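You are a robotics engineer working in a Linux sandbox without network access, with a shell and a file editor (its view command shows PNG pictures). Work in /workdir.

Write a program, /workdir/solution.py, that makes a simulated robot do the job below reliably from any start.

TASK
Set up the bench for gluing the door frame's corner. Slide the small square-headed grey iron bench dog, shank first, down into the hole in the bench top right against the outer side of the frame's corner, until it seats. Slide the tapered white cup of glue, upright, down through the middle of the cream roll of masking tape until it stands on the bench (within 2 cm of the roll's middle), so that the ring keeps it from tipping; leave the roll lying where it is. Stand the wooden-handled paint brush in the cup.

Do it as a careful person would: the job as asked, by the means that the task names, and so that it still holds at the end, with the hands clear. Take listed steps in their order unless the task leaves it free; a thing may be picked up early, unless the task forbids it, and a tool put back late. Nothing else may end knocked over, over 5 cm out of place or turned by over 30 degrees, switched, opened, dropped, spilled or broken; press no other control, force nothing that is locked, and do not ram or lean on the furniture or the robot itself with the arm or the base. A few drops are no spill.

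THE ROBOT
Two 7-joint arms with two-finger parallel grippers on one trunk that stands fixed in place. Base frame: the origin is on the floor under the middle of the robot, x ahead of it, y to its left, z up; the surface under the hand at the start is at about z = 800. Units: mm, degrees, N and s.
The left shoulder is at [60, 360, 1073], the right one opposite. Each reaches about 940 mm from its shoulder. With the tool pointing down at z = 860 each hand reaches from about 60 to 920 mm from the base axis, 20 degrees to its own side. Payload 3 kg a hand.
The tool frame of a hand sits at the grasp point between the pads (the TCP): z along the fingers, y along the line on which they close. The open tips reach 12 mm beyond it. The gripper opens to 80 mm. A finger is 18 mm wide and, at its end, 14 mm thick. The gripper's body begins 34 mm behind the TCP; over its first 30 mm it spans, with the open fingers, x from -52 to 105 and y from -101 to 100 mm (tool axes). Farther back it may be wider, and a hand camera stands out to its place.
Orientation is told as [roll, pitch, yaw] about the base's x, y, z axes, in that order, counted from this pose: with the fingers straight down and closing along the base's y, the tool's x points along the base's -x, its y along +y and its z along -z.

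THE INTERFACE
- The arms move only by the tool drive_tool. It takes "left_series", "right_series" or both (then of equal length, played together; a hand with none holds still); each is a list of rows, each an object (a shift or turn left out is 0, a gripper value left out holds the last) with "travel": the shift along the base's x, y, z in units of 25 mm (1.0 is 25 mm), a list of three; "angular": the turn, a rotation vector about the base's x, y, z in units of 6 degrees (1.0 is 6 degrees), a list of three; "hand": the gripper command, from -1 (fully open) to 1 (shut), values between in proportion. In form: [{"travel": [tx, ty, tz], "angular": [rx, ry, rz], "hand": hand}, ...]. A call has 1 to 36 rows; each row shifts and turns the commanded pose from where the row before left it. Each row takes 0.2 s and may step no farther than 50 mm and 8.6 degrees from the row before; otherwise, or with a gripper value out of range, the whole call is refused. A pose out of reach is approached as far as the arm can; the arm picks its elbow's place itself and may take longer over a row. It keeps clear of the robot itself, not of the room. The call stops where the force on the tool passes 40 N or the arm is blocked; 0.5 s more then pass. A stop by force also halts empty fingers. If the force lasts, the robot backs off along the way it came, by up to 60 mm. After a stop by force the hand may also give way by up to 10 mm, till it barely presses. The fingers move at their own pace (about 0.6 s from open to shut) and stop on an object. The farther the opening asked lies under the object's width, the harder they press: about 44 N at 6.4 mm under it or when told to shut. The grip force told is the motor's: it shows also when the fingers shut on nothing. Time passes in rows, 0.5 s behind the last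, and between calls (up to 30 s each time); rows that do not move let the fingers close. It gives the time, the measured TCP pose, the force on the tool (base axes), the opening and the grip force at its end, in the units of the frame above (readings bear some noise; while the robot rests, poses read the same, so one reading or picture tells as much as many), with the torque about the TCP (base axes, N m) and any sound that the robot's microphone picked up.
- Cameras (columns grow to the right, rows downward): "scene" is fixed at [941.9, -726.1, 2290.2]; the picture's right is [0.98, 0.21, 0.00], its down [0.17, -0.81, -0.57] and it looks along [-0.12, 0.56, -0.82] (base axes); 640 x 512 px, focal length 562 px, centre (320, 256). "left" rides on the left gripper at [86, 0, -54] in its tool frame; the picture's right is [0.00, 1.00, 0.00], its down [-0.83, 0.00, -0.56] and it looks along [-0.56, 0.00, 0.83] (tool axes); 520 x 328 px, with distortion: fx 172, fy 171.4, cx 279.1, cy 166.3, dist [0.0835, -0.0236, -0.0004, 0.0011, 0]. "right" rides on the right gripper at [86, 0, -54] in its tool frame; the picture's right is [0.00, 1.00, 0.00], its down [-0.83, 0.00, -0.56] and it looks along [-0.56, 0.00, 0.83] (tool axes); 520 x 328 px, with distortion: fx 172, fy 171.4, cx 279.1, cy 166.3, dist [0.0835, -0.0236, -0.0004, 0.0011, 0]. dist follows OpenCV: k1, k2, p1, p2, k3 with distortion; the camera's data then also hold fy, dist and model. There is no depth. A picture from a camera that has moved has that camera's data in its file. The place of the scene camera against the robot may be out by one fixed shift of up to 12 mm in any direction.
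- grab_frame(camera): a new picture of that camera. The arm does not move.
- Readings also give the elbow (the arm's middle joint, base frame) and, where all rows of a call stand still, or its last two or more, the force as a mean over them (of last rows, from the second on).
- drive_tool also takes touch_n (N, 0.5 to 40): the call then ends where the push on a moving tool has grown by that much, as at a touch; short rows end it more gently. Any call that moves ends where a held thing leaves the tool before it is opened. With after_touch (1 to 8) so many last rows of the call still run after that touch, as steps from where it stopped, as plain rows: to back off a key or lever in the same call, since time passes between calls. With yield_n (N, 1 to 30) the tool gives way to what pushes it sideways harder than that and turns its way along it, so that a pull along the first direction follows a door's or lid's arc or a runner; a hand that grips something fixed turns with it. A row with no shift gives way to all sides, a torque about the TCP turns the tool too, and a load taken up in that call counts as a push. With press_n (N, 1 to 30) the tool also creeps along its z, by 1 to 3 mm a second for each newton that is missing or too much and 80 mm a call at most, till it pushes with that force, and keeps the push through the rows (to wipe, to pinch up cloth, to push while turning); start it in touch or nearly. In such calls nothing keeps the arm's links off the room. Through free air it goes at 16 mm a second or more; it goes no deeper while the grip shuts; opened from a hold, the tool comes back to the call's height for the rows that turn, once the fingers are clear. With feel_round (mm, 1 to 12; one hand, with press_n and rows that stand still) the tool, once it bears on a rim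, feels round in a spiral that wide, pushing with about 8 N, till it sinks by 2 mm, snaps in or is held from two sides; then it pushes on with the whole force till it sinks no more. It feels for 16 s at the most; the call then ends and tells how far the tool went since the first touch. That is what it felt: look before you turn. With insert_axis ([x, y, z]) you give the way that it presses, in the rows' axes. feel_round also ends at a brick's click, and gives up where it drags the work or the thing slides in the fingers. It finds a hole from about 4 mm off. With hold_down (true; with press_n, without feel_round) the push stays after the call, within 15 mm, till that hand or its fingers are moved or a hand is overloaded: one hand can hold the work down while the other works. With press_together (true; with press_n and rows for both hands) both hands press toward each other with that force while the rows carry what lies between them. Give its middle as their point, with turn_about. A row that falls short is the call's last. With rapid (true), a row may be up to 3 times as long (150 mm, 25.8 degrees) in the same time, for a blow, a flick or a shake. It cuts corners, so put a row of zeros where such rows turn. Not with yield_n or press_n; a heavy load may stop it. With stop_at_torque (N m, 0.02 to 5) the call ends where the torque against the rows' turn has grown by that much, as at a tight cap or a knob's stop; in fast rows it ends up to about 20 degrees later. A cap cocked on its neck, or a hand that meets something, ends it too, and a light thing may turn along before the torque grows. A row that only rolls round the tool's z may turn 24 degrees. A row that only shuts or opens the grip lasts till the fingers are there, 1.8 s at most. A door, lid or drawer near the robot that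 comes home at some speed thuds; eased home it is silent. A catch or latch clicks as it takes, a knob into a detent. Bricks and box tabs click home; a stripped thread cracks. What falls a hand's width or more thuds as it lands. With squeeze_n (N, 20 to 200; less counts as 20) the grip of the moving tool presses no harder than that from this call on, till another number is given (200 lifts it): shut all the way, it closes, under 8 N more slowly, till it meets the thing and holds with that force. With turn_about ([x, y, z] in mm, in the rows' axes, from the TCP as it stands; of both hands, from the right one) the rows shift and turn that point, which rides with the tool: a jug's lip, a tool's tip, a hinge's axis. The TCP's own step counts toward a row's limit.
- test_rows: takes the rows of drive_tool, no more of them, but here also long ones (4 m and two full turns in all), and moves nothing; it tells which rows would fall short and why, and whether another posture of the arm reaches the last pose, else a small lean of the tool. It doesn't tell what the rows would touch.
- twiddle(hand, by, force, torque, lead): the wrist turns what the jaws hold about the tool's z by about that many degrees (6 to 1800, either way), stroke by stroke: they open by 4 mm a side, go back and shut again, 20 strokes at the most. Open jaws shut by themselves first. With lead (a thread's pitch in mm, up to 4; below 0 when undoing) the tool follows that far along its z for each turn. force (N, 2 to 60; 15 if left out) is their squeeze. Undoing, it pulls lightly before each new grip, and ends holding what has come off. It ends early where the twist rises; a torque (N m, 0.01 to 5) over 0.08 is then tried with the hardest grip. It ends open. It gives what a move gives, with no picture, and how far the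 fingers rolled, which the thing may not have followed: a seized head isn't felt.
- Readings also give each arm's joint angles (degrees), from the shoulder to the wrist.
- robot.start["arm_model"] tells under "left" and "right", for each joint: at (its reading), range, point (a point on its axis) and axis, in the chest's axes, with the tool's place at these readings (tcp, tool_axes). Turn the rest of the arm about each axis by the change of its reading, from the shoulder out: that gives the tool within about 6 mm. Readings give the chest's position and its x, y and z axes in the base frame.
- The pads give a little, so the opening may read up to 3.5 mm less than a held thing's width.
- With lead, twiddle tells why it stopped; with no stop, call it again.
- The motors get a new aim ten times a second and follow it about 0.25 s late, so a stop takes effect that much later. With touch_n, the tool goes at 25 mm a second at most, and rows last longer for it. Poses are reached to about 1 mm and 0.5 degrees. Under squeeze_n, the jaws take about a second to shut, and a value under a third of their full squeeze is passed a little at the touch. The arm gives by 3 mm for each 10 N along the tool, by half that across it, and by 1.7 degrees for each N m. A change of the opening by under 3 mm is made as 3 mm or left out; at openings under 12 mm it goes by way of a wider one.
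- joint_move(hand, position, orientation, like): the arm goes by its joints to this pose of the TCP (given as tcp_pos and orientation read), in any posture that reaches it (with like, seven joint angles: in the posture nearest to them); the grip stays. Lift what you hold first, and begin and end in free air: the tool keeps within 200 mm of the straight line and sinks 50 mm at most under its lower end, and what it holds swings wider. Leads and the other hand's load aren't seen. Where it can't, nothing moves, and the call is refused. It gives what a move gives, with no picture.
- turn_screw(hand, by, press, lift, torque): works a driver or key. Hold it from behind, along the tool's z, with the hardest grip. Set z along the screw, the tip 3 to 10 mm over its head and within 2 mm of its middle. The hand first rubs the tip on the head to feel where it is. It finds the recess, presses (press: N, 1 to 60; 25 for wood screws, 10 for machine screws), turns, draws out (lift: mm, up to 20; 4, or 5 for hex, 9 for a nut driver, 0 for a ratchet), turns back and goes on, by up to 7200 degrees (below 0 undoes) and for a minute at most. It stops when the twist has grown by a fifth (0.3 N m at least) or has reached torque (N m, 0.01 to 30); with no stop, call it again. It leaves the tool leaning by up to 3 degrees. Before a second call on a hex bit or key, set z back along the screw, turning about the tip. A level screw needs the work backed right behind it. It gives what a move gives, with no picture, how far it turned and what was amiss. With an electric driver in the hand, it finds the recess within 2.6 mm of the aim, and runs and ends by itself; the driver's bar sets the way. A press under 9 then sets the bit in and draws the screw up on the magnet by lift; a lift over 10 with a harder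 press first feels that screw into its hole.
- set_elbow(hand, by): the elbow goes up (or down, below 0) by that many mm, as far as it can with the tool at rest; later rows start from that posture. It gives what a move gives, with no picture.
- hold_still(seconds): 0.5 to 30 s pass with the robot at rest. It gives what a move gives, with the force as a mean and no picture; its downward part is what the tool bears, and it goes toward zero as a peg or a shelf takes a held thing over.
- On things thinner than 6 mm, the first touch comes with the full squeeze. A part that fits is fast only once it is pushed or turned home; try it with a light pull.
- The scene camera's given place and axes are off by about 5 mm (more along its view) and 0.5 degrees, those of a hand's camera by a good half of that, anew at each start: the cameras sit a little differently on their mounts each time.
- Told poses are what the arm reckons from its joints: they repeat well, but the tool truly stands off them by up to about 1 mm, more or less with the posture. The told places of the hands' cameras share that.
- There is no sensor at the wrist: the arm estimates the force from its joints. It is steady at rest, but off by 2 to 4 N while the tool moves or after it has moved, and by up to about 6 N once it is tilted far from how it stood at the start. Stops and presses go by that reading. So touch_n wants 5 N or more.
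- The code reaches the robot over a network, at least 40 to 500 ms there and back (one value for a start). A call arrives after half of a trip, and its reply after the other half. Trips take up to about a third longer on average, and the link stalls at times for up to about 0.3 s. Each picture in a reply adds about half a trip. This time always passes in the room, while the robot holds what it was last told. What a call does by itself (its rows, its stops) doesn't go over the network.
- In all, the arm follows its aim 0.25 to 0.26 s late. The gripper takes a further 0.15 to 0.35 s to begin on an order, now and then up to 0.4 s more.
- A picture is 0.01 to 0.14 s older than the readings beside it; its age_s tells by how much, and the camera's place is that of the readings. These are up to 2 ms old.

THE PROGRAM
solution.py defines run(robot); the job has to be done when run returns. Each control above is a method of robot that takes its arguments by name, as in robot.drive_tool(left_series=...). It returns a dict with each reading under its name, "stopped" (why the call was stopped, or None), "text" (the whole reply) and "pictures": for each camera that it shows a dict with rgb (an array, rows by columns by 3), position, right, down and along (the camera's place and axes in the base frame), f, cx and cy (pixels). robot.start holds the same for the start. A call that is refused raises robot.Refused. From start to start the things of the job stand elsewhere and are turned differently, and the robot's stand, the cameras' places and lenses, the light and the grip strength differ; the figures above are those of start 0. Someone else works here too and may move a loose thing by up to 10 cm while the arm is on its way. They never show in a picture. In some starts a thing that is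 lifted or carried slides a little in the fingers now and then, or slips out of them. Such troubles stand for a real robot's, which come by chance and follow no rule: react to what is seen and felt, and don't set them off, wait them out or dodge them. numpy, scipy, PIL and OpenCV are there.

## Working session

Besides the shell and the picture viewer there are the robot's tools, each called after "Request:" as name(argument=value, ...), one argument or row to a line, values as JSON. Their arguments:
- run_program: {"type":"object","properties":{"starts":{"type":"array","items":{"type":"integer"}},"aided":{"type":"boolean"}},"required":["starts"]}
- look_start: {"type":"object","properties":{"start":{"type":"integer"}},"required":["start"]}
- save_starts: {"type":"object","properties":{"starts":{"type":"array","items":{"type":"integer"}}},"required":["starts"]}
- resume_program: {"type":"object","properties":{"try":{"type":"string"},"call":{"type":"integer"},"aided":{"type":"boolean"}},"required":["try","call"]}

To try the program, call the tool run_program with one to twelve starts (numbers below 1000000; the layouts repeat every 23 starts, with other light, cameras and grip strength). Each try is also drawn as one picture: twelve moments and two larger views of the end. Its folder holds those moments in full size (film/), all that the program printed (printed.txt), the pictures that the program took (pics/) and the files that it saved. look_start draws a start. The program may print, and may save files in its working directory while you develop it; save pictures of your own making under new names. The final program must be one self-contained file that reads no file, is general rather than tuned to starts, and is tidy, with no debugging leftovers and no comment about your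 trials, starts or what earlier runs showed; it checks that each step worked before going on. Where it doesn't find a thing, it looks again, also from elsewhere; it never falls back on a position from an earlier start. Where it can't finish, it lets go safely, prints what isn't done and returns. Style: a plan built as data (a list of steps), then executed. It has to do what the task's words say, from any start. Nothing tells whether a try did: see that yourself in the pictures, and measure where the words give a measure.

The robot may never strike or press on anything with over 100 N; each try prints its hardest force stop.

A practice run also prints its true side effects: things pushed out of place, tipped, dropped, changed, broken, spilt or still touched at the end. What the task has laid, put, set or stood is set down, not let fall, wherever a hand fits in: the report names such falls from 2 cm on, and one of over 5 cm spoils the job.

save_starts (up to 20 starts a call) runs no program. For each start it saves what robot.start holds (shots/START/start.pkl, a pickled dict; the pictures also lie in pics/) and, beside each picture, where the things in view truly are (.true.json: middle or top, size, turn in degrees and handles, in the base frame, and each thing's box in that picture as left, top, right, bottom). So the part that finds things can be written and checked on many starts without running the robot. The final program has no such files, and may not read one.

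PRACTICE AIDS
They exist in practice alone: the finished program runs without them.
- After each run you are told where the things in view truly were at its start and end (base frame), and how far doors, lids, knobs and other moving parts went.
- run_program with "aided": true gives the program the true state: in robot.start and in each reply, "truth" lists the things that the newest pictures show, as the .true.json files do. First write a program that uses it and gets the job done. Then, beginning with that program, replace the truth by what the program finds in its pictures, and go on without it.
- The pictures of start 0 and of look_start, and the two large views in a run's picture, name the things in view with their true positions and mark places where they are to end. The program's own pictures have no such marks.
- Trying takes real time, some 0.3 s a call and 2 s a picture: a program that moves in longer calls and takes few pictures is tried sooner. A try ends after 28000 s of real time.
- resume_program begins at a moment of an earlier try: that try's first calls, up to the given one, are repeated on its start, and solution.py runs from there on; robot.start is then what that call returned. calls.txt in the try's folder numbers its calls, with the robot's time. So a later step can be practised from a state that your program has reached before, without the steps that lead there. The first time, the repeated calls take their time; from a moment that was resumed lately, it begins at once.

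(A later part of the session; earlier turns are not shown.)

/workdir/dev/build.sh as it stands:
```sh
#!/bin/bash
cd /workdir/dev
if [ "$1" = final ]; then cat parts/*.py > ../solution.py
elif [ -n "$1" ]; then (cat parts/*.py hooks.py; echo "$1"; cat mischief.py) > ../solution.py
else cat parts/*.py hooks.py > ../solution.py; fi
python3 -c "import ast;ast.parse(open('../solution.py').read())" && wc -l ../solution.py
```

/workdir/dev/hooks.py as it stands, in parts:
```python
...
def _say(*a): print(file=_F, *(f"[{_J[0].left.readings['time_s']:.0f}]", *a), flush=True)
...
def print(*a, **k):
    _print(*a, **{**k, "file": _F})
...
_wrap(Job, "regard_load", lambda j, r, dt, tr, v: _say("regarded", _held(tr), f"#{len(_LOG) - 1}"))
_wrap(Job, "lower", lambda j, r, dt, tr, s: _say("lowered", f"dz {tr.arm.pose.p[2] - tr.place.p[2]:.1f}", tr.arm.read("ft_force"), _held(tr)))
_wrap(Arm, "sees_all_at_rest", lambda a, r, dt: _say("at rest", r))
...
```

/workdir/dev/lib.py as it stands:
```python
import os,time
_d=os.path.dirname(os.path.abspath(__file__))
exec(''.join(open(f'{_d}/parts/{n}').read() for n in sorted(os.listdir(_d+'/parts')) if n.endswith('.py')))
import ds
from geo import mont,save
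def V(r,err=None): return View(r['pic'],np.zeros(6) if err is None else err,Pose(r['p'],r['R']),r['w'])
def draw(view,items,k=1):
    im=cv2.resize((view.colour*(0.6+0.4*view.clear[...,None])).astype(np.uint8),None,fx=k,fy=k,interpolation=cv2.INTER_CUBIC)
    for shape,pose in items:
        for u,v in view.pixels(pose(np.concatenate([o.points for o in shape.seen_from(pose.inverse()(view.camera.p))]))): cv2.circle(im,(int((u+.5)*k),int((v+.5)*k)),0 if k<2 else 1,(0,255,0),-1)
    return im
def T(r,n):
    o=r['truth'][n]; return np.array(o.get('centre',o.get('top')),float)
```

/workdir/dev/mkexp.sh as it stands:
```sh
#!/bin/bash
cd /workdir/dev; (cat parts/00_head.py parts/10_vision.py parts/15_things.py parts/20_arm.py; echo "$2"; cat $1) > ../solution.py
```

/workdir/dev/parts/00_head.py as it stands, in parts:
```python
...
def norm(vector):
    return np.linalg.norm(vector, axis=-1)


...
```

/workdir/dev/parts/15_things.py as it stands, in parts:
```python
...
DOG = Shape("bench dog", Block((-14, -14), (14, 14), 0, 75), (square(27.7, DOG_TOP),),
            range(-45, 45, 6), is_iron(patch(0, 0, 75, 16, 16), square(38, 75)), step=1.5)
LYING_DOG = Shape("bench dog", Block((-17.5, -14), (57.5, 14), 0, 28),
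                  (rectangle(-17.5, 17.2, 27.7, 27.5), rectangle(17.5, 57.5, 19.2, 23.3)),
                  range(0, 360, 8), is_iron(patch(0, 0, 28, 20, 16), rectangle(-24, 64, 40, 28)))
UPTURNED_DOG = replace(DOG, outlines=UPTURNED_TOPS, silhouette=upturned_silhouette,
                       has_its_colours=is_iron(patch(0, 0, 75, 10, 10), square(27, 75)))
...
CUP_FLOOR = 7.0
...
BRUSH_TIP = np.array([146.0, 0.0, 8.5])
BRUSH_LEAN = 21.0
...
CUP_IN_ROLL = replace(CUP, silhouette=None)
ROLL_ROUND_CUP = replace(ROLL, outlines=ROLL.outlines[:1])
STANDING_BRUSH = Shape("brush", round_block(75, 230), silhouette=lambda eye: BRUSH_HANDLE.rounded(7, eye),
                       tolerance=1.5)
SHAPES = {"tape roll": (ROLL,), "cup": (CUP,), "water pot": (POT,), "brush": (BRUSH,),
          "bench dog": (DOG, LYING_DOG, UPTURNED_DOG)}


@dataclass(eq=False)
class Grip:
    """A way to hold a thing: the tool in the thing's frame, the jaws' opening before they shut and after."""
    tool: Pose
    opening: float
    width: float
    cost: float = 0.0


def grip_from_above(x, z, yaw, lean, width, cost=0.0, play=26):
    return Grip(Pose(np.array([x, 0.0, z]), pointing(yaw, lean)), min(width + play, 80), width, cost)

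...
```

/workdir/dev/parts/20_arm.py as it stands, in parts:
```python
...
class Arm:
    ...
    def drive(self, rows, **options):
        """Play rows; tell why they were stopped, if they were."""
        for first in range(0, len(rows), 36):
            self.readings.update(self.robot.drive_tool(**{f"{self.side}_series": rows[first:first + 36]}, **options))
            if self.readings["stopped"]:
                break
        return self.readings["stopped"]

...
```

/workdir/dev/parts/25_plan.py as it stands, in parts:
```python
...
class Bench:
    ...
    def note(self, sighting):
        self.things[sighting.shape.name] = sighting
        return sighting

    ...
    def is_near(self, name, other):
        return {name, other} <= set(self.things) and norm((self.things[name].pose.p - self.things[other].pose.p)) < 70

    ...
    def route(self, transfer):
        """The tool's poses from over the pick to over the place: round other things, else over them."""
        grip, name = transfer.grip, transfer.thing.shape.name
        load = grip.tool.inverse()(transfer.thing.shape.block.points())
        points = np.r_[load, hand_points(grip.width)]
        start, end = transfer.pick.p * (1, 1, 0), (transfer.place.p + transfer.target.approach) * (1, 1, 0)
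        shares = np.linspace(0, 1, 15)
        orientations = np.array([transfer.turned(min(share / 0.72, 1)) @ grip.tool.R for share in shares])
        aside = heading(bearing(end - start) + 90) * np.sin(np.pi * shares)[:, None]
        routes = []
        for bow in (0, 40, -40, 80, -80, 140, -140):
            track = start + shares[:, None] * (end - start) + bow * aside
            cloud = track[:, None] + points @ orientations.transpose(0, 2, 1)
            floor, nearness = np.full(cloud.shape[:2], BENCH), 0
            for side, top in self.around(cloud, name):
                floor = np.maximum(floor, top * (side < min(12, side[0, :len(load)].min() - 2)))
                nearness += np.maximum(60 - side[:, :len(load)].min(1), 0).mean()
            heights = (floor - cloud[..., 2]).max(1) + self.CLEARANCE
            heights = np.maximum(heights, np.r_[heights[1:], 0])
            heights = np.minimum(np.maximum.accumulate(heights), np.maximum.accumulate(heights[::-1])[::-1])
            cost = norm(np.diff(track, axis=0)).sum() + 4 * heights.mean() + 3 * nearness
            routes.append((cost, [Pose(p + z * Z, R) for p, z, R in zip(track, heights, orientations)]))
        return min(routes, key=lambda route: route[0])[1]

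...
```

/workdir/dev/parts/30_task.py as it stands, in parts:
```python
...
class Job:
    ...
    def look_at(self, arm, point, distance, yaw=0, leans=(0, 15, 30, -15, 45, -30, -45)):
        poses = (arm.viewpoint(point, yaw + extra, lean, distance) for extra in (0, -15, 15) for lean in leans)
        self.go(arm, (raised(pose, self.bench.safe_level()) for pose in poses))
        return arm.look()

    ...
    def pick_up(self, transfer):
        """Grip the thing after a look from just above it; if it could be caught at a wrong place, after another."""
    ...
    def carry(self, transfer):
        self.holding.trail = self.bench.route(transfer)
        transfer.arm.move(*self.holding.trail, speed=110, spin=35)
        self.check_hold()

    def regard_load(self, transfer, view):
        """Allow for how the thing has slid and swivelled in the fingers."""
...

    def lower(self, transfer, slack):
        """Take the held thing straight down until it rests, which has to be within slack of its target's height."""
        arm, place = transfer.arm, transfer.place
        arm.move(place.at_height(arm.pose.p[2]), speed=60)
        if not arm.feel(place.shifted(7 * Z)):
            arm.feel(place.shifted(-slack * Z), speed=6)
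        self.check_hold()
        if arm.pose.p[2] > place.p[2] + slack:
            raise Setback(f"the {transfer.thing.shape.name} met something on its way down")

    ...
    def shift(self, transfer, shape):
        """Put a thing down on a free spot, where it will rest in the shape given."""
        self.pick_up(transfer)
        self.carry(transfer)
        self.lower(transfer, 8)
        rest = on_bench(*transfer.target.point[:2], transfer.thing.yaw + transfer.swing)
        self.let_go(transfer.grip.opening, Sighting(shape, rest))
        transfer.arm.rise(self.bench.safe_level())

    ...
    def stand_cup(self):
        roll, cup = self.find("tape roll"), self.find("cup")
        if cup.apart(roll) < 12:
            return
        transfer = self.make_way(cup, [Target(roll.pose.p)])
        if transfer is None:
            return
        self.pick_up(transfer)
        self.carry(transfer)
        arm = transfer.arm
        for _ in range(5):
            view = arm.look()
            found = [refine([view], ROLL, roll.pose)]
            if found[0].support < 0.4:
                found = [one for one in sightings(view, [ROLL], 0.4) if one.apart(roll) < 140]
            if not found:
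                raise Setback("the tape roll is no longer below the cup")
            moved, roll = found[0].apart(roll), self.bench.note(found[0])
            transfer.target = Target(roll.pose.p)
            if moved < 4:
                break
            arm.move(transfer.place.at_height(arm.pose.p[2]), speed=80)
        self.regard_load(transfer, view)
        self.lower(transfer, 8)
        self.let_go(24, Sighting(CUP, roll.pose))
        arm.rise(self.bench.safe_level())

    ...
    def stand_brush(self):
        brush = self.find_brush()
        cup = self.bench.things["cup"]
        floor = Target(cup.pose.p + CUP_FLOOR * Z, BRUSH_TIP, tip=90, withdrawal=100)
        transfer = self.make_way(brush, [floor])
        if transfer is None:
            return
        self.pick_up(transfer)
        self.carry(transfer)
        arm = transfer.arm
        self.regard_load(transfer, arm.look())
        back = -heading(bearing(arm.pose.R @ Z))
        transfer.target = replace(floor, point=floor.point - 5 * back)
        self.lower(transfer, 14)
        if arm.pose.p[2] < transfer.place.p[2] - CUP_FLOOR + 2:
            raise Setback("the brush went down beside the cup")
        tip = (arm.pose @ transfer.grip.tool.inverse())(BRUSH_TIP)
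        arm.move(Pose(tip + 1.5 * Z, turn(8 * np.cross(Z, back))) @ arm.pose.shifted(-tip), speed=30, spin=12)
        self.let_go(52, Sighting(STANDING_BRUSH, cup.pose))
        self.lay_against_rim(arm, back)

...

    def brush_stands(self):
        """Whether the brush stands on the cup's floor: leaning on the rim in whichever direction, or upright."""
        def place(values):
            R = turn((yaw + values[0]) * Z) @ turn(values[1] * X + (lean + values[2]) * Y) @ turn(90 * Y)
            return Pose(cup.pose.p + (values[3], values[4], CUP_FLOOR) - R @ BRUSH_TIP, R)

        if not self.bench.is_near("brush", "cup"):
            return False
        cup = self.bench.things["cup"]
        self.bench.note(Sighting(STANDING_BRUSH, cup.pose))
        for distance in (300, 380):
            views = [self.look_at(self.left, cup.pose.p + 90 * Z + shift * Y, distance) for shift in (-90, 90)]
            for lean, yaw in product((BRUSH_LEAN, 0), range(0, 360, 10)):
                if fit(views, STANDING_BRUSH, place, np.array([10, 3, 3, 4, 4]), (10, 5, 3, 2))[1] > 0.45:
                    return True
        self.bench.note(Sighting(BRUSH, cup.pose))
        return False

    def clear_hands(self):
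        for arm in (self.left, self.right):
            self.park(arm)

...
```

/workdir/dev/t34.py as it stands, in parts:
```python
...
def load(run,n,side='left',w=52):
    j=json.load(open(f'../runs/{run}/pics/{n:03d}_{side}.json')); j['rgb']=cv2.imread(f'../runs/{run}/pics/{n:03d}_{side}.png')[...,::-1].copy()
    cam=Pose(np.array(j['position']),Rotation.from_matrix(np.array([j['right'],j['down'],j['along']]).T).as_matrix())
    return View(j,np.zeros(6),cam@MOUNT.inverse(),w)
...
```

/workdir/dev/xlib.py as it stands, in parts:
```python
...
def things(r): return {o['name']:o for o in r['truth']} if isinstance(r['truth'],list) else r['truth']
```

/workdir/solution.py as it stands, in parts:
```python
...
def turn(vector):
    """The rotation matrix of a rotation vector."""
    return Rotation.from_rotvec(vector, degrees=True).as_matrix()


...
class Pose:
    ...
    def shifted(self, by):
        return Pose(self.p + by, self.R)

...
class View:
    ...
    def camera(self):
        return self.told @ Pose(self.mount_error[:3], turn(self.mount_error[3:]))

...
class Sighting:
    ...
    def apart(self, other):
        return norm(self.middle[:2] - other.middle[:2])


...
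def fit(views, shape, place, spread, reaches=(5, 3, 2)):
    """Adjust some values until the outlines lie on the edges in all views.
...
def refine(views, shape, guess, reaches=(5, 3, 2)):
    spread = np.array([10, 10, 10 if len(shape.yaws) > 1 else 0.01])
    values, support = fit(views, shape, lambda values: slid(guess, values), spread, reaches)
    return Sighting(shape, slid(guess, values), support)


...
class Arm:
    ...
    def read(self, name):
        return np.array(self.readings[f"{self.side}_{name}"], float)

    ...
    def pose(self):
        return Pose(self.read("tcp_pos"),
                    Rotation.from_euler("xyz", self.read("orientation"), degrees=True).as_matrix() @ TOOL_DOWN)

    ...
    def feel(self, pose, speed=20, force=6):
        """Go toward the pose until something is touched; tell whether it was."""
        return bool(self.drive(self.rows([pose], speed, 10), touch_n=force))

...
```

```bash
cd /workdir/dev && python3 - <<'EOF'
def sub(path, old, new):
    s = open(path).read()
    assert s.count(old) == 1, (path, old, s.count(old))
    open(path, 'w').write(s.replace(old, new))

s = open('parts/30_task.py').read()
a = s.index('    def brush_stands(self):'); b = s.index('    def clear_hands(self):')
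s = s[:a] + '''    def brush_stands(self):
        """Whether two views show the brush in the cup. Until it is seen lying, the hands keep above its handle."""
        if not self.bench.is_near("brush", "cup"):
            return False
        cup = self.bench.things["cup"].pose
        self.bench.note(Sighting(STANDING_BRUSH, cup))
        witnesses = 0
        for shift, distance in ((-90, 300), (90, 300), (-150, 330), (150, 330), (-40, 300), (40, 300)):
            witnesses += shows_brush_in(self.look_at(self.left, cup.p + 90 * Z + shift * Y, distance), cup)
            if witnesses == 2:
                return True
        return False

''' + s[b:]
open('parts/30_task.py', 'w').write(s)

sub('parts/15_things.py',
'''         "bench dog": (DOG, LYING_DOG, UPTURNED_DOG)}
''',
'''         "bench dog": (DOG, LYING_DOG, UPTURNED_DOG)}


def shows_brush_in(view, cup):
    """Whether the brush is seen to stand on the cup's floor: leaning on the rim in whichever direction, or upright."""
    def support(lean, yaw):
        def place(values):
            R = turn((yaw + values[0]) * Z) @ turn(values[1] * X + (lean + values[2]) * Y) @ turn(90 * Y)
            return Pose(cup.p + (values[3], values[4], CUP_FLOOR) - R @ BRUSH_TIP, R)

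        return fit([view], STANDING_BRUSH, place, np.array([10, 3, 3, 4, 4]), (10, 5, 3, 2))[1]

    return any(support(lean, yaw) > 0.5 for lean, yaw in product((BRUSH_LEAN, 0), range(0, 360, 10)))
''')

sub('parts/25_plan.py',
'''        """The tool's poses from over the pick to over the place: round other things, else over them."""
''',
'''        """The tool's poses from over the pick to over the place: round other things, else over them.

        A thing that is tipped on the way may swivel in the fingers and hang down, so its route does not sink.
        """
''')
sub('parts/25_plan.py',
'''            heights = np.minimum(np.maximum.accumulate(heights), np.maximum.accumulate(heights[::-1])[::-1])
''',
'''            rising, sinking = np.maximum.accumulate(heights), np.maximum.accumulate(heights[::-1])[::-1]
            heights = rising if transfer.target.tip else np.minimum(rising, sinking)
''')
sub('parts/30_task.py',
'''    def lower(self, transfer, slack):
        """Take the held thing straight down until it rests, which has to be within slack of its target's height."""
''',
'''    def lower(self, transfer, below, above):
        """Take the held thing straight down until it rests, at most so far below or above its target's height."""
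''')
sub('parts/30_task.py', 'arm.feel(place.shifted(-slack * Z), speed=6)', 'arm.feel(place.shifted(-below * Z), speed=6)')
sub('parts/30_task.py', 'if arm.pose.p[2] > place.p[2] + slack:', 'if arm.pose.p[2] > place.p[2] + above:')
sub('parts/30_task.py',
'''        """Put a thing down on a free spot, where it will rest in the shape given."""
        self.pick_up(transfer)
        self.carry(transfer)
        self.lower(transfer, 8)
''',
'''        """Put a thing down on a free spot. It will rest in the shape given, unless it swivels as it is tipped."""
        self.pick_up(transfer)
        self.carry(transfer)
        self.lower(transfer, 8, 55 if transfer.target.tip else 8)
''')
sub('parts/30_task.py', '''        self.regard_load(transfer, view)
        self.lower(transfer, 8)
''', '''        self.regard_load(transfer, view)
        self.lower(transfer, 8, 8)
''')
sub('parts/30_task.py', 'self.lower(transfer, 14)', 'self.lower(transfer, 14, 14)')
sub('hooks.py', 'lambda j, r, dt, tr, s: _say("lowered"', 'lambda j, r, dt, tr, *s: _say("lowered"')
EOF
./build.sh final; awk 'length>120{print FILENAME": "FNR": "length}' ../solution.py
cat > t36.py <<'EOF'
from lib import *
import pickle,glob
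for d in sorted(glob.glob('/workdir/runs/02[6-9]_*')+glob.glob('/workdir/runs/03[0-8]_*')):
    try: D=pickle.load(open(d+'/data.pkl','rb'))
    except Exception: continue
    for i,r in enumerate(D[:-1]):
        if 'brush_stands' in r['tag'] and D[i+1]['tag']==r['tag']:
            views=[V(r,r['err']),V(D[i+1],r['err'])]; last=Pose(*r['things']['tape roll'][1:])
            cup = refine(views, CUP_IN_ROLL, last, (12, 8, 5, 3)); roll = refine(views, ROLL_ROUND_CUP, cup.pose, (8, 5, 3))
            print(d[-12:],i,round(views[0].camera.p[2]),f'{cup.support:.2f} {roll.support:.2f} {cup.apart(roll):.1f}')
EOF
python3 t36.py
```

```text
1505 ../solution.py
/026_start53 60 1163 0.56 0.68 3.4
/026_start55 69 1160 0.65 0.65 2.9
/026_start59 58 1154 0.62 0.68 2.7
s/027_start0 52 1159 0.56 0.66 3.3
/029_start54 34 1162 0.54 0.68 3.3
/029_start58 39 1161 0.59 0.62 5.4
/029_start64 34 1114 0.69 0.71 3.1
/029_start65 34 1158 0.59 0.70 4.4
/029_start66 41 1160 0.62 0.69 2.5
/029_start67 43 1159 0.48 0.69 4.8
/029_start68 66 1161 0.54 0.70 6.3
/029_start69 34 1156 0.67 0.75 4.2
/029_start70 52 1117 0.74 0.69 1.9
/029_start71 34 1159 0.61 0.66 3.1
/029_start72 40 1160 0.60 0.69 3.8
/029_start73 63 1160 0.54 0.68 0.8
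/038_start27 75 1158 0.65 0.74 3.0
/038_start28 52 1161 0.65 0.69 5.1
/038_start28 53 1161 0.61 0.69 5.2
/038_start28 54 1233 0.60 0.69 5.5
/038_start31 68 1163 0.61 0.65 2.7
/038_start46 81 1161 0.58 0.70 4.0
```

```bash
cd /workdir/dev; ls ../shots | tr '\n' ' '; cat >> mischief.py <<'EOF'
if "FRESH" in globals():
    _S0 = _pk.load(open(f"/workdir/shots/{FRESH % 23}/start.pkl", "rb"))
    _init = Job.__init__
    def _fresh(self, robot):
        class R:
            start = _S0
            def __getattr__(s, k): return getattr(robot, k)
        _init(self, R()); self.left.readings.update(robot.hold_still(seconds=0.5))
    Job.__init__ = _fresh
if "WEAK" in globals():
    _pu = Job.pick_up; _weak = [WEAK]
    def _weak_pick(self, tr):
        _pu(self, tr)
        if tr.thing.shape is UPTURNED_DOG and _weak[0] > 0:
            _weak[0] -= 1; tr.arm.drive([{"hand": 1}, {}, {}], squeeze_n=20); _say("weak", tr.arm.read("grip_force"))
    Job.pick_up = _weak_pick
    _lg = Job.let_go
    def _strong(self, *a):
        arm = self.holding.transfer.arm; _lg(self, *a); arm.drive([{}], squeeze_n=200)
    Job.let_go = _strong
EOF
./build.sh 'DROPS={}; FRESH=83; CUT=(3,5)'; cat lg.sh
```

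```text
0 1 10 11 12 13 14 15 16 17 18 19 2 20 21 22 3 4 5 6 7 8 9 1672 ../solution.py
#!/bin/bash
# usage: lg.sh RUNPREFIX [egrep pattern]
for d in /workdir/runs/$1*; do echo "== $(basename $d)"; grep -E "${2:-DROP|STOP|: |None|leaning|True|feel_round}" $d/log.txt | grep -v "the commanded pose\|: dropped" | sed 's/stopped in row/row/; s/(right hand): //; s/(left hand): //' | cut -c1-${3:-110}; done
```

Request:
resume_program(
  try="039_start83",
  call=79,
  aided=true,
)

```text
start 83: the program ran to its end; ended at 385 s after 145 calls; force stops 0; side effects: none; picture: runs/042_start83/film.png
truly, at the start (base frame, mm): iron bench dog middle [533.0, -229.0, 837.0], turned -54.0 degrees; dog hole top [648.0, -30.0, 760.0], turned -90.0 degrees; glue cup middle [505.0, 170.0, 838.0], turned 73.0 degrees; bench end top [1130.0, 600.0, 800.0], turned -90.0 degrees; paint brush middle [483.0, 417.0, 808.0], turned 29.0 degrees; packing block middle [500.0, 750.0, 820.0], turned -90.0 degrees; masking tape middle [856.0, 393.0, 812.0], turned -90.0 degrees
truly, at the end (base frame, mm): iron bench dog middle [648.0, -29.0, 797.0], turned 89.0 degrees; dog hole top [648.0, -30.0, 760.0], turned -90.0 degrees; glue cup middle [505.0, 170.0, 838.0], turned 73.0 degrees; bench end top [1130.0, 600.0, 800.0], turned -90.0 degrees; paint brush middle [483.0, 417.0, 808.0], turned 29.0 degrees; packing block middle [350.0, 750.0, 820.0], turned -90.0 degrees; packing block middle [500.0, 750.0, 820.0], turned -90.0 degrees; tape measure middle [587.0, -390.0, 833.0], turned -90.0 degrees
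```

```bash
cd /workdir; dev/lg.sh 042
```

```text
== 042_start83
[380] dog_is_seated True #23
Done: the dog is seated, the cup stands in the roll and the brush in the cup.
```

```bash
cd /workdir; cut -c1-200 runs/042_start83/log.txt; dev/build.sh 'DROPS={}; FRESH=83; CUT=(3,5); WEAK=1'
```

```text
[165] cal right CORNER [648.7 -28.7] yaw -0 sup 0.97 err [0.7 1.3] [ 1.9  1.4  0.  -0.1  0.   0.2]
[189] cal left CORNER [646.6 -30.4] yaw -0 sup 0.98 err [-1.4 -0.4] [ 1.9  0.5 -8.5 -0.1  0.1  0. ]
[217] survey CORNER[1006. -435.]0.97; tape measure[ 582. -392.]1.00/5; ROLL[854. 393.]1.00/2; CUP[504. 169.]0.80/1; POT[942. 571.]0.93/2; BRUSH[478. 415.]0.97/5; UPTURNED_DOG[ 622. -203.]0.73/2
[245] confirm UPTURNED_DOG [ 622.1 -202.3] yaw -1 sup 0.73 err [1.1 1.7] #14
[245] plan left grip 0 yaw -1 swing 30 tip 90 to [ 490.  -208.7  800. ] q [ 43.  51.   7.  81. -74.  37. 103.] 3.1s
[269] picked w 18.9 f 42 sup 0.82 held err [0.2 0.9 0.6] tilt 180 #15
[276] carried held err [18.6 11.4 23.7] tilt 133 [22. 60. 30. 66. 16. 76. 64.]
[278] lowered dz 43.7 [ 1.2  0.8 -1.2] held err [18.8 10.7 22.7] tilt 131
[282] dog_is_seated False #15
[296] confirm LYING_DOG [ 517.3 -194.3] yaw 28 sup 0.93 err [0.3 1.7] #17
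[296] plan left grip 0 yaw 28 swing 0 tip 90 to [ 490.  -208.7  800. ] q [ 49.  53.  17.  82. -67.  67. -53.] 0.5s
[316] picked w 27.8 f 42 sup 1.00 held err [-1.1 -0.9  0.1] tilt 90 #18
[321] carried held err [-0.2 -0.2  1.4] tilt 0 [  5.  75.  65.  70. -20.  74. -97.]
[326] lowered dz 1.5 [ 0.   2.4 -3.6] held err [-1.1 -0.8  1. ] tilt 0
[329] dog_is_seated False #18
[345] confirm DOG [ 491.1 -207.7] yaw 28 sup 1.00 err [0.1 1.3] #20
[345] plan right grip 1 yaw 28 swing -28 tip 0 to [648.7 -28.7 760. ] q [ 10.   7.   9. 146.  -2.  27.  -7.] 0.2s
[356] picked w 27.8 f 42 sup 1.00 held err [ 1.2  1.  -0.7] tilt 0 #21
[360] carried held err [ 0.7  0.7 -0.6] tilt 0 [ 24.  32.   6. 101.  -5.  48.  34.]
[380] dog_is_seated True #23
Done: the dog is seated, the cup stands in the roll and the brush in the cup.
iron bench dog [648.0, -29.0, 797.0] tilt 0; glue cup [505.0, 170.0, 838.0] tilt 0; paint brush [483.0, 417.0, 808.0] tilt 0; 
1672 ../solution.py
```

Request:
resume_program(
  try="039_start83",
  call=79,
  aided=true,
)

```text
start 83: the program ran to its end; ended at 437 s after 175 calls; force stops 0; side effects: none; picture: runs/043_start83/film.png
truly, at the start (base frame, mm): iron bench dog middle [533.0, -229.0, 837.0], turned -54.0 degrees; dog hole top [648.0, -30.0, 760.0], turned -90.0 degrees; glue cup middle [505.0, 170.0, 838.0], turned 73.0 degrees; bench end top [1130.0, 600.0, 800.0], turned -90.0 degrees; paint brush middle [483.0, 417.0, 808.0], turned 29.0 degrees; packing block middle [500.0, 750.0, 820.0], turned -90.0 degrees; masking tape middle [856.0, 393.0, 812.0], turned -90.0 degrees
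truly, at the end (base frame, mm): iron bench dog middle [648.0, -29.0, 797.0], turned 180.0 degrees; dog hole top [648.0, -30.0, 760.0], turned -90.0 degrees; glue cup middle [505.0, 170.0, 838.0], turned 73.0 degrees; bench end top [1130.0, 600.0, 800.0], turned -90.0 degrees; paint brush middle [483.0, 417.0, 808.0], turned 29.0 degrees; packing block middle [350.0, 750.0, 820.0], turned -90.0 degrees; packing block middle [500.0, 750.0, 820.0], turned -90.0 degrees; tape measure middle [587.0, -390.0, 833.0], turned -90.0 degrees
```

```bash
cd /workdir; cut -c1-200 runs/043_start83/log.txt
```

```text
[165] cal right CORNER [648.6 -28.7] yaw -0 sup 0.96 err [0.6 1.3] [ 1.8  1.4 -0.1 -0.1  0.   0.2]
[189] cal left CORNER [646.9 -30.3] yaw 0 sup 0.99 err [-1.1 -0.3] [ 2.5  0.7 -8.5 -0.1 -0.  -0.1]
[217] survey CORNER[1006. -435.]0.96; tape measure[ 582. -391.]1.00/6; ROLL[854. 393.]0.99/2; CUP[504. 170.]0.85/1; POT[941. 570.]0.90/1; BRUSH[478. 414.]0.98/5; UPTURNED_DOG[ 622. -203.]0.75/2
[247] confirm UPTURNED_DOG [ 621.9 -202.3] yaw -1 sup 0.77 err [0.9 1.7] #14
[247] plan left grip 0 yaw -1 swing 30 tip 90 to [ 490.  -208.7  800. ] q [ 43.  51.   7.  81. -75.  36. 103.] 3.2s
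[272] picked w 18.9 f 43 sup 0.88 held err [ 0.6 -0.9 -0.7] tilt 180 #15
[273] weak 20.7
[279] carried held err [-0.4 -0.3 -0.9] tilt 90 [21. 59. 30. 66. 16. 75. 64.]
[286] lowered dz -1.1 [ 0.4  1.3 -1.8] held err [-0.9 -0.3 -1. ] tilt 90
[290] dog_is_seated False #15
[305] confirm LYING_DOG [ 508.9 -197.4] yaw 29 sup 0.92 err [0.9 1.6] #17
[305] plan left grip 0 yaw 29 swing 0 tip 90 to [ 490.  -208.7  800. ] q [ 50.  53.  17.  82. -67.  68. -52.] 0.5s
[324] picked w 27.8 f 42 sup 1.00 held err [-1.9 -0.3 -0.1] tilt 90 #18
[327] STOP [ 490.2 -208.1  875. ] stopped in row 8 (left hand): the held thing left the tool; the comman
seat the bench dog in the hole: the left hand was stopped in row 8 (left hand): the held thing left the tool; the commanded pose is now the measured one
[332] dog_is_seated False #18
[346] confirm LYING_DOG [ 534.5 -211. ] yaw 47 sup 0.91 err [0.5 1. ] #20
[346] plan left grip 0 yaw 47 swing 0 tip 90 to [ 490.  -208.7  800. ] q [ 57.  69.  10.  50. -52.  84. -55.] 1.3s
[366] picked w 27.8 f 42 sup 1.00 held err [-1.9 -0.9  0. ] tilt 90 #21
[372] carried held err [-8.6 -5.7 30. ] tilt 5 [ -3.  69.  64.  89. -17.  50. -84.]
[374] lowered dz 30.3 [ 1.4 -0.6 -0.6] held err [-8.2 -6.1 29.8] tilt 6
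[377] dog_is_seated False #21
[393] confirm DOG [ 496.7 -205. ] yaw -43 sup 1.00 err [0.7 1. ] #23
[393] plan right grip 1 yaw -43 swing 43 tip 0 to [648.6 -28.7 760. ] q [ 10.   8.   9. 145.  -3.  28.  64.] 0.2s
[406] picked w 27.8 f 42 sup 1.00 held err [ 0.2  0.8 -0.5] tilt 0 #24
[410] carried held err [ 0.2  0.8 -0.6] tilt 0 [ 20.  32.  11. 102.  -7.  47.  35.]
[431] dog_is_seated True #26
Done: the dog is seated, the cup stands in the roll and the brush in the cup.
iron bench dog [648.0, -29.0, 797.0] tilt 0; glue cup [505.0, 170.0, 838.0] tilt 0; paint brush [483.0, 417.0, 808.0] tilt 0; 
```

```bash
cd /workdir; python3 - <<'EOF'
import glob,re
import numpy as np
rows=[]
for f in sorted(glob.glob('runs/*/log.txt')):
    kind=None; pk=None
    for l in open(f):
        m=re.search(r'(confirm|leaning) (\w+)',l)
        if m and m.group(2)!='None': kind=m.group(2)
        m=re.search(r'(picked|carried|lowered).*held err \[([^\]]*)\] tilt (\S+)',l)
        if m:
            e=np.array(m.group(2).split(),float)
            if m.group(1)=='picked': pk=e
            elif m.group(1)=='carried' and pk is not None: rows.append((f[5:-8],kind,e.round(1),m.group(3),round(np.linalg.norm(e)-np.linalg.norm(pk),1)))
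from collections import Counter
print(Counter(r[1] for r in rows))
for r in rows:
    if r[4]>3.5: print(r)
EOF
```

```text
Counter({'LYING_DOG': 76, 'DOG': 43, 'CUP': 24, 'BRUSH': 23, 'LEANING_DOG': 13, 'UPTURNED_DOG': 7})
('025_start51', 'LYING_DOG', array([-1.6,  3.7, 28.8]), '1', np.float64(27.8))
('025_start51', 'LYING_DOG', array([-7.7, -5.6, 27.3]), '15', np.float64(28.2))
('026_start55', 'BRUSH', array([-1.3, -9.5, -2.2]), '96', np.float64(8.7))
('035_start11', 'LYING_DOG', array([-0.6, 12.4, 27. ]), '6', np.float64(29.2))
('038_start46', 'LYING_DOG', array([-7. ,  5.1, 24.4]), '90', np.float64(17.6))
('042_start83', 'UPTURNED_DOG', array([18.6, 11.4, 23.7]), '133', np.float64(31.1))
('043_start83', 'LYING_DOG', array([-8.6, -5.7, 30. ]), '5', np.float64(29.6))
```

```bash
cd /workdir; dev/build.sh final; cp solution.py dev/final_044.py
```

```text
1505 ../solution.py
```

Request:
run_program(
  starts=[115,138,98,99,100,101,102,103,104,105,106,107],
  aided=false,
)

```text
start 115: the program ran to its end; ended at 286 s after 182 calls; force stops 0; side effects: none; picture: runs/044_start115/film.png
truly, at the start (base frame, mm): iron bench dog middle [454.0, -259.0, 837.0], turned 21.0 degrees; dog hole top [598.0, -80.0, 760.0], turned -90.0 degrees; glue cup middle [455.0, -90.0, 838.0], turned 171.0 degrees; bench end top [1080.0, 550.0, 800.0], turned -90.0 degrees; paint brush middle [452.0, 206.0, 808.0], turned 173.0 degrees; masking tape middle [777.0, 303.0, 812.0], turned -90.0 degrees; tape measure middle [537.0, -440.0, 833.0], turned -90.0 degrees
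truly, at the end (base frame, mm): iron bench dog middle [599.0, -80.0, 797.0], turned 0.0 degrees; dog hole top [598.0, -80.0, 760.0], turned -90.0 degrees; glue cup middle [782.0, 304.0, 838.0], turned 173.0 degrees; bench end top [1080.0, 550.0, 800.0], turned -90.0 degrees; paint brush middle [755.0, 322.0, 908.0], turned -34.0 degrees; packing block middle [450.0, 700.0, 820.0], turned -90.0 degrees; packing block middle [300.0, 700.0, 820.0], turned -90.0 degrees; tape measure middle [537.0, -440.0, 833.0], turned -90.0 degrees
Done: the dog is seated, the cup stands in the roll and the brush in the cup.

start 138: the program ran to its end; ended at 345 s after 181 calls; force stops 0; side effects: none; picture: runs/044_start138/film.png
truly, at the start (base frame, mm): iron bench dog middle [454.0, -259.0, 837.0], turned 21.0 degrees; dog hole top [598.0, -80.0, 760.0], turned -90.0 degrees; glue cup middle [455.0, -90.0, 838.0], turned 171.0 degrees; bench end top [1080.0, 550.0, 800.0], turned -90.0 degrees; paint brush middle [452.0, 206.0, 808.0], turned 173.0 degrees; tape measure middle [537.0, -440.0, 833.0], turned -90.0 degrees; masking tape middle [777.0, 303.0, 812.0], turned -90.0 degrees
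truly, at the end (base frame, mm): iron bench dog middle [598.0, -81.0, 797.0], turned 0.0 degrees; dog hole top [598.0, -80.0, 760.0], turned -90.0 degrees; glue cup middle [776.0, 304.0, 838.0], turned 172.0 degrees; bench end top [1080.0, 550.0, 800.0], turned -90.0 degrees; paint brush middle [750.0, 322.0, 908.0], turned -35.0 degrees; packing block middle [450.0, 700.0, 820.0], turned -90.0 degrees; packing block middle [300.0, 700.0, 820.0], turned -90.0 degrees; tape measure middle [537.0, -440.0, 833.0], turned -90.0 degrees
Done: the dog is seated, the cup stands in the roll and the brush in the cup.

start 98: the program ran to its end; ended at 318 s after 206 calls; force stops 0; side effects: none; picture: runs/044_start98/film.png
truly, at the start (base frame, mm): iron bench dog middle [616.0, -268.0, 837.0], turned -56.0 degrees; dog hole top [648.0, -30.0, 760.0], turned -90.0 degrees; glue cup middle [332.0, 148.0, 838.0], turned 161.0 degrees; bench end top [1130.0, 600.0, 800.0], turned -90.0 degrees; paint brush middle [544.0, 430.0, 808.0], turned 109.0 degrees; tape measure middle [587.0, -390.0, 833.0], turned -90.0 degrees
truly, at the end (base frame, mm): iron bench dog middle [648.0, -30.0, 797.0], turned -90.0 degrees; glue cup middle [958.0, 258.0, 838.0], turned -80.0 degrees; bench end top [1130.0, 600.0, 800.0], turned -90.0 degrees; paint brush middle [938.0, 283.0, 908.0], turned -52.0 degrees; packing block middle [350.0, 750.0, 820.0], turned -90.0 degrees; packing block middle [500.0, 750.0, 820.0], turned -90.0 degrees; tape measure middle [587.0, -390.0, 833.0], turned -90.0 degrees
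stand the brush in the cup: the brush has moved
Done: the dog is seated, the cup stands in the roll and the brush in the cup.

start 99: the program ran to its end; ended at 319 s after 178 calls; force stops 0; side effects: none; picture: runs/044_start99/film.png
truly, at the start (base frame, mm): iron bench dog middle [595.0, -357.0, 837.0], turned 180.0 degrees; dog hole top [648.0, -230.0, 760.0], turned -90.0 degrees; glue cup middle [724.0, -19.0, 838.0], turned -21.0 degrees; bench end top [1130.0, 400.0, 800.0], turned -90.0 degrees; paint brush middle [584.0, 92.0, 808.0], turned 118.0 degrees; masking tape middle [756.0, 193.0, 812.0], turned -90.0 degrees; tape measure middle [587.0, -590.0, 833.0], turned -90.0 degrees
truly, at the end (base frame, mm): iron bench dog middle [648.0, -231.0, 797.0], turned 180.0 degrees; dog hole top [648.0, -230.0, 760.0], turned -90.0 degrees; glue cup middle [758.0, 192.0, 838.0], turned -21.0 degrees; bench end top [1130.0, 400.0, 800.0], turned -90.0 degrees; paint brush middle [743.0, 220.0, 908.0], turned -63.0 degrees; packing block middle [350.0, 550.0, 820.0], turned -90.0 degrees; packing block middle [500.0, 550.0, 820.0], turned -90.0 degrees; tape measure middle [587.0, -590.0, 833.0], turned -90.0 degrees
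Done: the dog is seated, the cup stands in the roll and the brush in the cup.

start 100: the program ran to its end; ended at 339 s after 202 calls; force stops 0; side effects: none; picture: runs/044_start100/film.png
truly, at the start (base frame, mm): iron bench dog middle [523.0, -331.0, 837.0], turned -92.0 degrees; dog hole top [598.0, -130.0, 760.0], turned -90.0 degrees; glue cup middle [503.0, -119.0, 838.0], turned 127.0 degrees; bench end top [1080.0, 500.0, 800.0], turned -90.0 degrees; paint brush middle [478.0, 99.0, 808.0], turned 131.0 degrees; tape measure middle [537.0, -490.0, 833.0], turned -90.0 degrees
truly, at the end (base frame, mm): iron bench dog middle [598.0, -131.0, 797.0], turned -90.0 degrees; dog hole top [598.0, -130.0, 760.0], turned -90.0 degrees; glue cup middle [832.0, 323.0, 838.0], turned 126.0 degrees; bench end top [1080.0, 500.0, 800.0], turned -90.0 degrees; paint brush middle [813.0, 348.0, 908.0], turned -53.0 degrees; packing block middle [450.0, 650.0, 820.0], turned -90.0 degrees; packing block middle [300.0, 650.0, 820.0], turned -90.0 degrees; tape measure middle [537.0, -490.0, 833.0], turned -90.0 degrees
stand the brush in the cup: the brush has moved
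Done: the dog is seated, the cup stands in the roll and the brush in the cup.

start 101: the program ran to its end; ended at 475 s after 269 calls; force stops 0; side effects: none; picture: runs/044_start101/film.png
truly, at the start (base frame, mm): iron bench dog middle [546.0, -104.0, 837.0], turned -49.0 degrees; dog hole top [648.0, -30.0, 760.0], turned -90.0 degrees; glue cup middle [717.0, 348.0, 838.0], turned 46.0 degrees; bench end top [1130.0, 600.0, 800.0], turned -90.0 degrees; paint brush middle [583.0, 146.0, 808.0], turned -77.0 degrees; tape measure middle [587.0, -390.0, 833.0], turned -90.0 degrees
truly, at the end (base frame, mm): iron bench dog middle [648.0, -29.0, 797.0], turned 0.0 degrees; glue cup middle [845.0, 448.0, 838.0], turned 46.0 degrees; bench end top [1130.0, 600.0, 800.0], turned -90.0 degrees; paint brush middle [837.0, 417.0, 908.0], turned 76.0 degrees; packing block middle [350.0, 750.0, 820.0], turned -90.0 degrees; packing block middle [500.0, 750.0, 820.0], turned -90.0 degrees; tape measure middle [587.0, -390.0, 833.0], turned -90.0 degrees
seat the bench dog in the hole: the right hand was stopped in row 5 (right hand): the held thing left the tool; the commanded pose is now the measured one
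seat the bench dog in the hole: the left hand was stopped in row 20 (left hand): the held thing left the tool; the commanded pose is now the measured one
seat the bench dog in the hole: the bench dog has moved
Done: the dog is seated, the cup stands in the roll and the brush in the cup.

start 102: the program ran to its end; ended at 282 s after 175 calls; force stops 0; side effects: none; picture: runs/044_start102/film.png
truly, at the start (base frame, mm): iron bench dog middle [580.0, 14.0, 837.0], turned 87.0 degrees; dog hole top [598.0, 120.0, 760.0], turned -90.0 degrees; glue cup middle [480.0, 347.0, 838.0], turned 102.0 degrees; bench end top [1080.0, 750.0, 800.0], turned -90.0 degrees; paint brush middle [513.0, 513.0, 808.0], turned 145.0 degrees; tape measure middle [537.0, -240.0, 833.0], turned -90.0 degrees
truly, at the end (base frame, mm): iron bench dog middle [598.0, 121.0, 797.0], turned 90.0 degrees; glue cup middle [878.0, 499.0, 838.0], turned 71.0 degrees; bench end top [1080.0, 750.0, 800.0], turned -90.0 degrees; paint brush middle [851.0, 516.0, 908.0], turned -32.0 degrees; packing block middle [450.0, 900.0, 820.0], turned -90.0 degrees; packing block middle [300.0, 900.0, 820.0], turned -90.0 degrees
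Done: the dog is seated, the cup stands in the roll and the brush in the cup.

start 103: the program ran to its end; ended at 539 s after 307 calls; force stops 0; side effects: none; picture: runs/044_start103/film.png
truly, at the start (base frame, mm): iron bench dog middle [568.0, -264.0, 837.0], turned -64.0 degrees; dog hole top [598.0, -80.0, 760.0], turned -90.0 degrees; glue cup middle [337.0, 77.0, 838.0], turned -159.0 degrees; bench end top [1080.0, 550.0, 800.0], turned -90.0 degrees; paint brush middle [513.0, 287.0, 808.0], turned 146.0 degrees; masking tape middle [797.0, 220.0, 812.0], turned -90.0 degrees
truly, at the end (base frame, mm): iron bench dog middle [599.0, -81.0, 797.0], turned 0.0 degrees; dog hole top [598.0, -80.0, 760.0], turned -90.0 degrees; glue cup middle [799.0, 219.0, 838.0], turned -158.0 degrees; bench end top [1080.0, 550.0, 800.0], turned -90.0 degrees; paint brush middle [771.0, 235.0, 908.0], turned -30.0 degrees; packing block middle [450.0, 700.0, 820.0], turned -90.0 degrees; packing block middle [300.0, 700.0, 820.0], turned -90.0 degrees; tape measure middle [537.0, -440.0, 833.0], turned -90.0 degrees
seat the bench dog in the hole: the right hand was stopped in row 10 (right hand): the held thing left the tool; the commanded pose is now the measured one
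seat the bench dog in the hole: the right hand was stopped in row 16 (right hand): the held thing left the tool; the commanded pose is now the measured one
stand the brush in the cup: the brush met something on its way down
stand the brush in the cup: the left hand was stopped in row 4 (left hand): the held thing left the tool; the commanded pose is now the measured one
Done: the dog is seated, the cup stands in the roll and the brush in the cup.

start 104: the program ran to its end; ended at 698 s after 362 calls; force stops 0; side effects: none; picture: runs/044_start104/film.png
truly, at the start (base frame, mm): iron bench dog middle [504.0, -441.0, 837.0], turned 140.0 degrees; dog hole top [598.0, -180.0, 760.0], turned -90.0 degrees; glue cup middle [416.0, -33.0, 838.0], turned -162.0 degrees; bench end top [1080.0, 450.0, 800.0], turned -90.0 degrees; paint brush middle [418.0, 150.0, 808.0], turned 64.0 degrees; masking tape middle [759.0, 388.0, 812.0], turned -90.0 degrees; tape measure middle [537.0, -540.0, 833.0], turned -90.0 degrees
truly, at the end (base frame, mm): iron bench dog middle [598.0, -179.0, 797.0], turned -180.0 degrees; dog hole top [598.0, -180.0, 760.0], turned -90.0 degrees; glue cup middle [760.0, 388.0, 838.0], turned -162.0 degrees; bench end top [1080.0, 450.0, 800.0], turned -90.0 degrees; paint brush middle [757.0, 420.0, 908.0], turned -85.0 degrees; packing block middle [450.0, 600.0, 820.0], turned -90.0 degrees; packing block middle [300.0, 600.0, 820.0], turned -90.0 degrees; tape measure middle [537.0, -540.0, 833.0], turned -90.0 degrees
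seat the bench dog in the hole: the right hand was stopped in row 15 (right hand): the held thing left the tool; the commanded pose is now the measured one
seat the bench dog in the hole: the bench dog has moved
seat the bench dog in the hole: the right hand was stopped in row 6 (right hand): the held thing left the tool; the commanded pose is now the measured one
seat the bench dog in the hole: the right hand was stopped in row 12 (right hand): the held thing left the tool; the commanded pose is now the measured one
stand the brush in the cup: the left hand was stopped in row 5 (left hand): the held thing left the tool; the commanded pose is now the measured one
stand the brush in the cup: the left hand was stopped in row 4 (left hand): the held thing left the tool; the commanded pose is now the measured one
Done: the dog is seated, the cup stands in the roll and the brush in the cup.

start 105: the program ran to its end; ended at 318 s after 206 calls; force stops 0; side effects: none; picture: runs/044_start105/film.png
truly, at the start (base frame, mm): iron bench dog middle [556.0, -254.0, 837.0], turned -153.0 degrees; dog hole top [598.0, -80.0, 760.0], turned -90.0 degrees; glue cup middle [345.0, 158.0, 838.0], turned -92.0 degrees; bench end top [1080.0, 550.0, 800.0], turned -90.0 degrees; paint brush middle [343.0, 407.0, 808.0], turned 124.0 degrees; masking tape middle [641.0, 475.0, 812.0], turned -90.0 degrees; packing block middle [450.0, 700.0, 820.0], turned -90.0 degrees; packing block middle [300.0, 700.0, 820.0], turned -90.0 degrees
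truly, at the end (base frame, mm): dog hole top [598.0, -80.0, 760.0], turned -90.0 degrees; glue cup middle [643.0, 475.0, 838.0], turned -95.0 degrees; bench end top [1080.0, 550.0, 800.0], turned -90.0 degrees; paint brush middle [624.0, 501.0, 908.0], turned -53.0 degrees; packing block middle [450.0, 700.0, 820.0], turned -90.0 degrees; packing block middle [300.0, 700.0, 820.0], turned -90.0 degrees; tape measure middle [537.0, -440.0, 833.0], turned -90.0 degrees
stand the brush in the cup: the left hand was stopped in row 6 (left hand): the held thing left the tool; the commanded pose is now the measured one
Done: the dog is seated, the cup stands in the roll and the brush in the cup.

start 106: the program ran to its end; ended at 337 s after 212 calls; force stops 0; side effects: none; picture: runs/044_start106/film.png
truly, at the start (base frame, mm): iron bench dog middle [533.0, -229.0, 837.0], turned -54.0 degrees; dog hole top [648.0, -30.0, 760.0], turned -90.0 degrees; glue cup middle [505.0, 170.0, 838.0], turned 73.0 degrees; bench end top [1130.0, 600.0, 800.0], turned -90.0 degrees; paint brush middle [483.0, 417.0, 808.0], turned 29.0 degrees; tape measure middle [587.0, -390.0, 833.0], turned -90.0 degrees
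truly, at the end (base frame, mm): iron bench dog middle [648.0, -29.0, 797.0], turned -91.0 degrees; glue cup middle [856.0, 393.0, 838.0], turned 74.0 degrees; bench end top [1130.0, 600.0, 800.0], turned -90.0 degrees; paint brush middle [848.0, 424.0, 908.0], turned -75.0 degrees; packing block middle [350.0, 750.0, 820.0], turned -90.0 degrees; packing block middle [500.0, 750.0, 820.0], turned -90.0 degrees; tape measure middle [587.0, -390.0, 833.0], turned -90.0 degrees
stand the brush in the cup: the left hand was stopped in row 9 (left hand): the held thing left the tool; the commanded pose is now the measured one
Done: the dog is seated, the cup stands in the roll and the brush in the cup.

start 107: the program ran to its end; ended at 288 s after 178 calls; force stops 0; side effects: none; picture: runs/044_start107/film.png
truly, at the start (base frame, mm): iron bench dog middle [535.0, -256.0, 837.0], turned 30.0 degrees; dog hole top [648.0, -130.0, 760.0], turned -90.0 degrees; glue cup middle [387.0, 96.0, 838.0], turned 97.0 degrees; bench end top [1130.0, 500.0, 800.0], turned -90.0 degrees; paint brush middle [606.0, 337.0, 808.0], turned -82.0 degrees; masking tape middle [809.0, 423.0, 812.0], turned -90.0 degrees; packing block middle [500.0, 650.0, 820.0], turned -90.0 degrees
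truly, at the end (base frame, mm): iron bench dog middle [648.0, -130.0, 797.0], turned 0.0 degrees; dog hole top [648.0, -130.0, 760.0], turned -90.0 degrees; glue cup middle [811.0, 423.0, 838.0], turned 96.0 degrees; bench end top [1130.0, 500.0, 800.0], turned -90.0 degrees; paint brush middle [799.0, 394.0, 908.0], turned 67.0 degrees; packing block middle [350.0, 650.0, 820.0], turned -90.0 degrees; packing block middle [500.0, 650.0, 820.0], turned -90.0 degrees; tape measure middle [587.0, -490.0, 833.0], turned -90.0 degrees
Done: the dog is seated, the cup stands in the roll and the brush in the cup.
```

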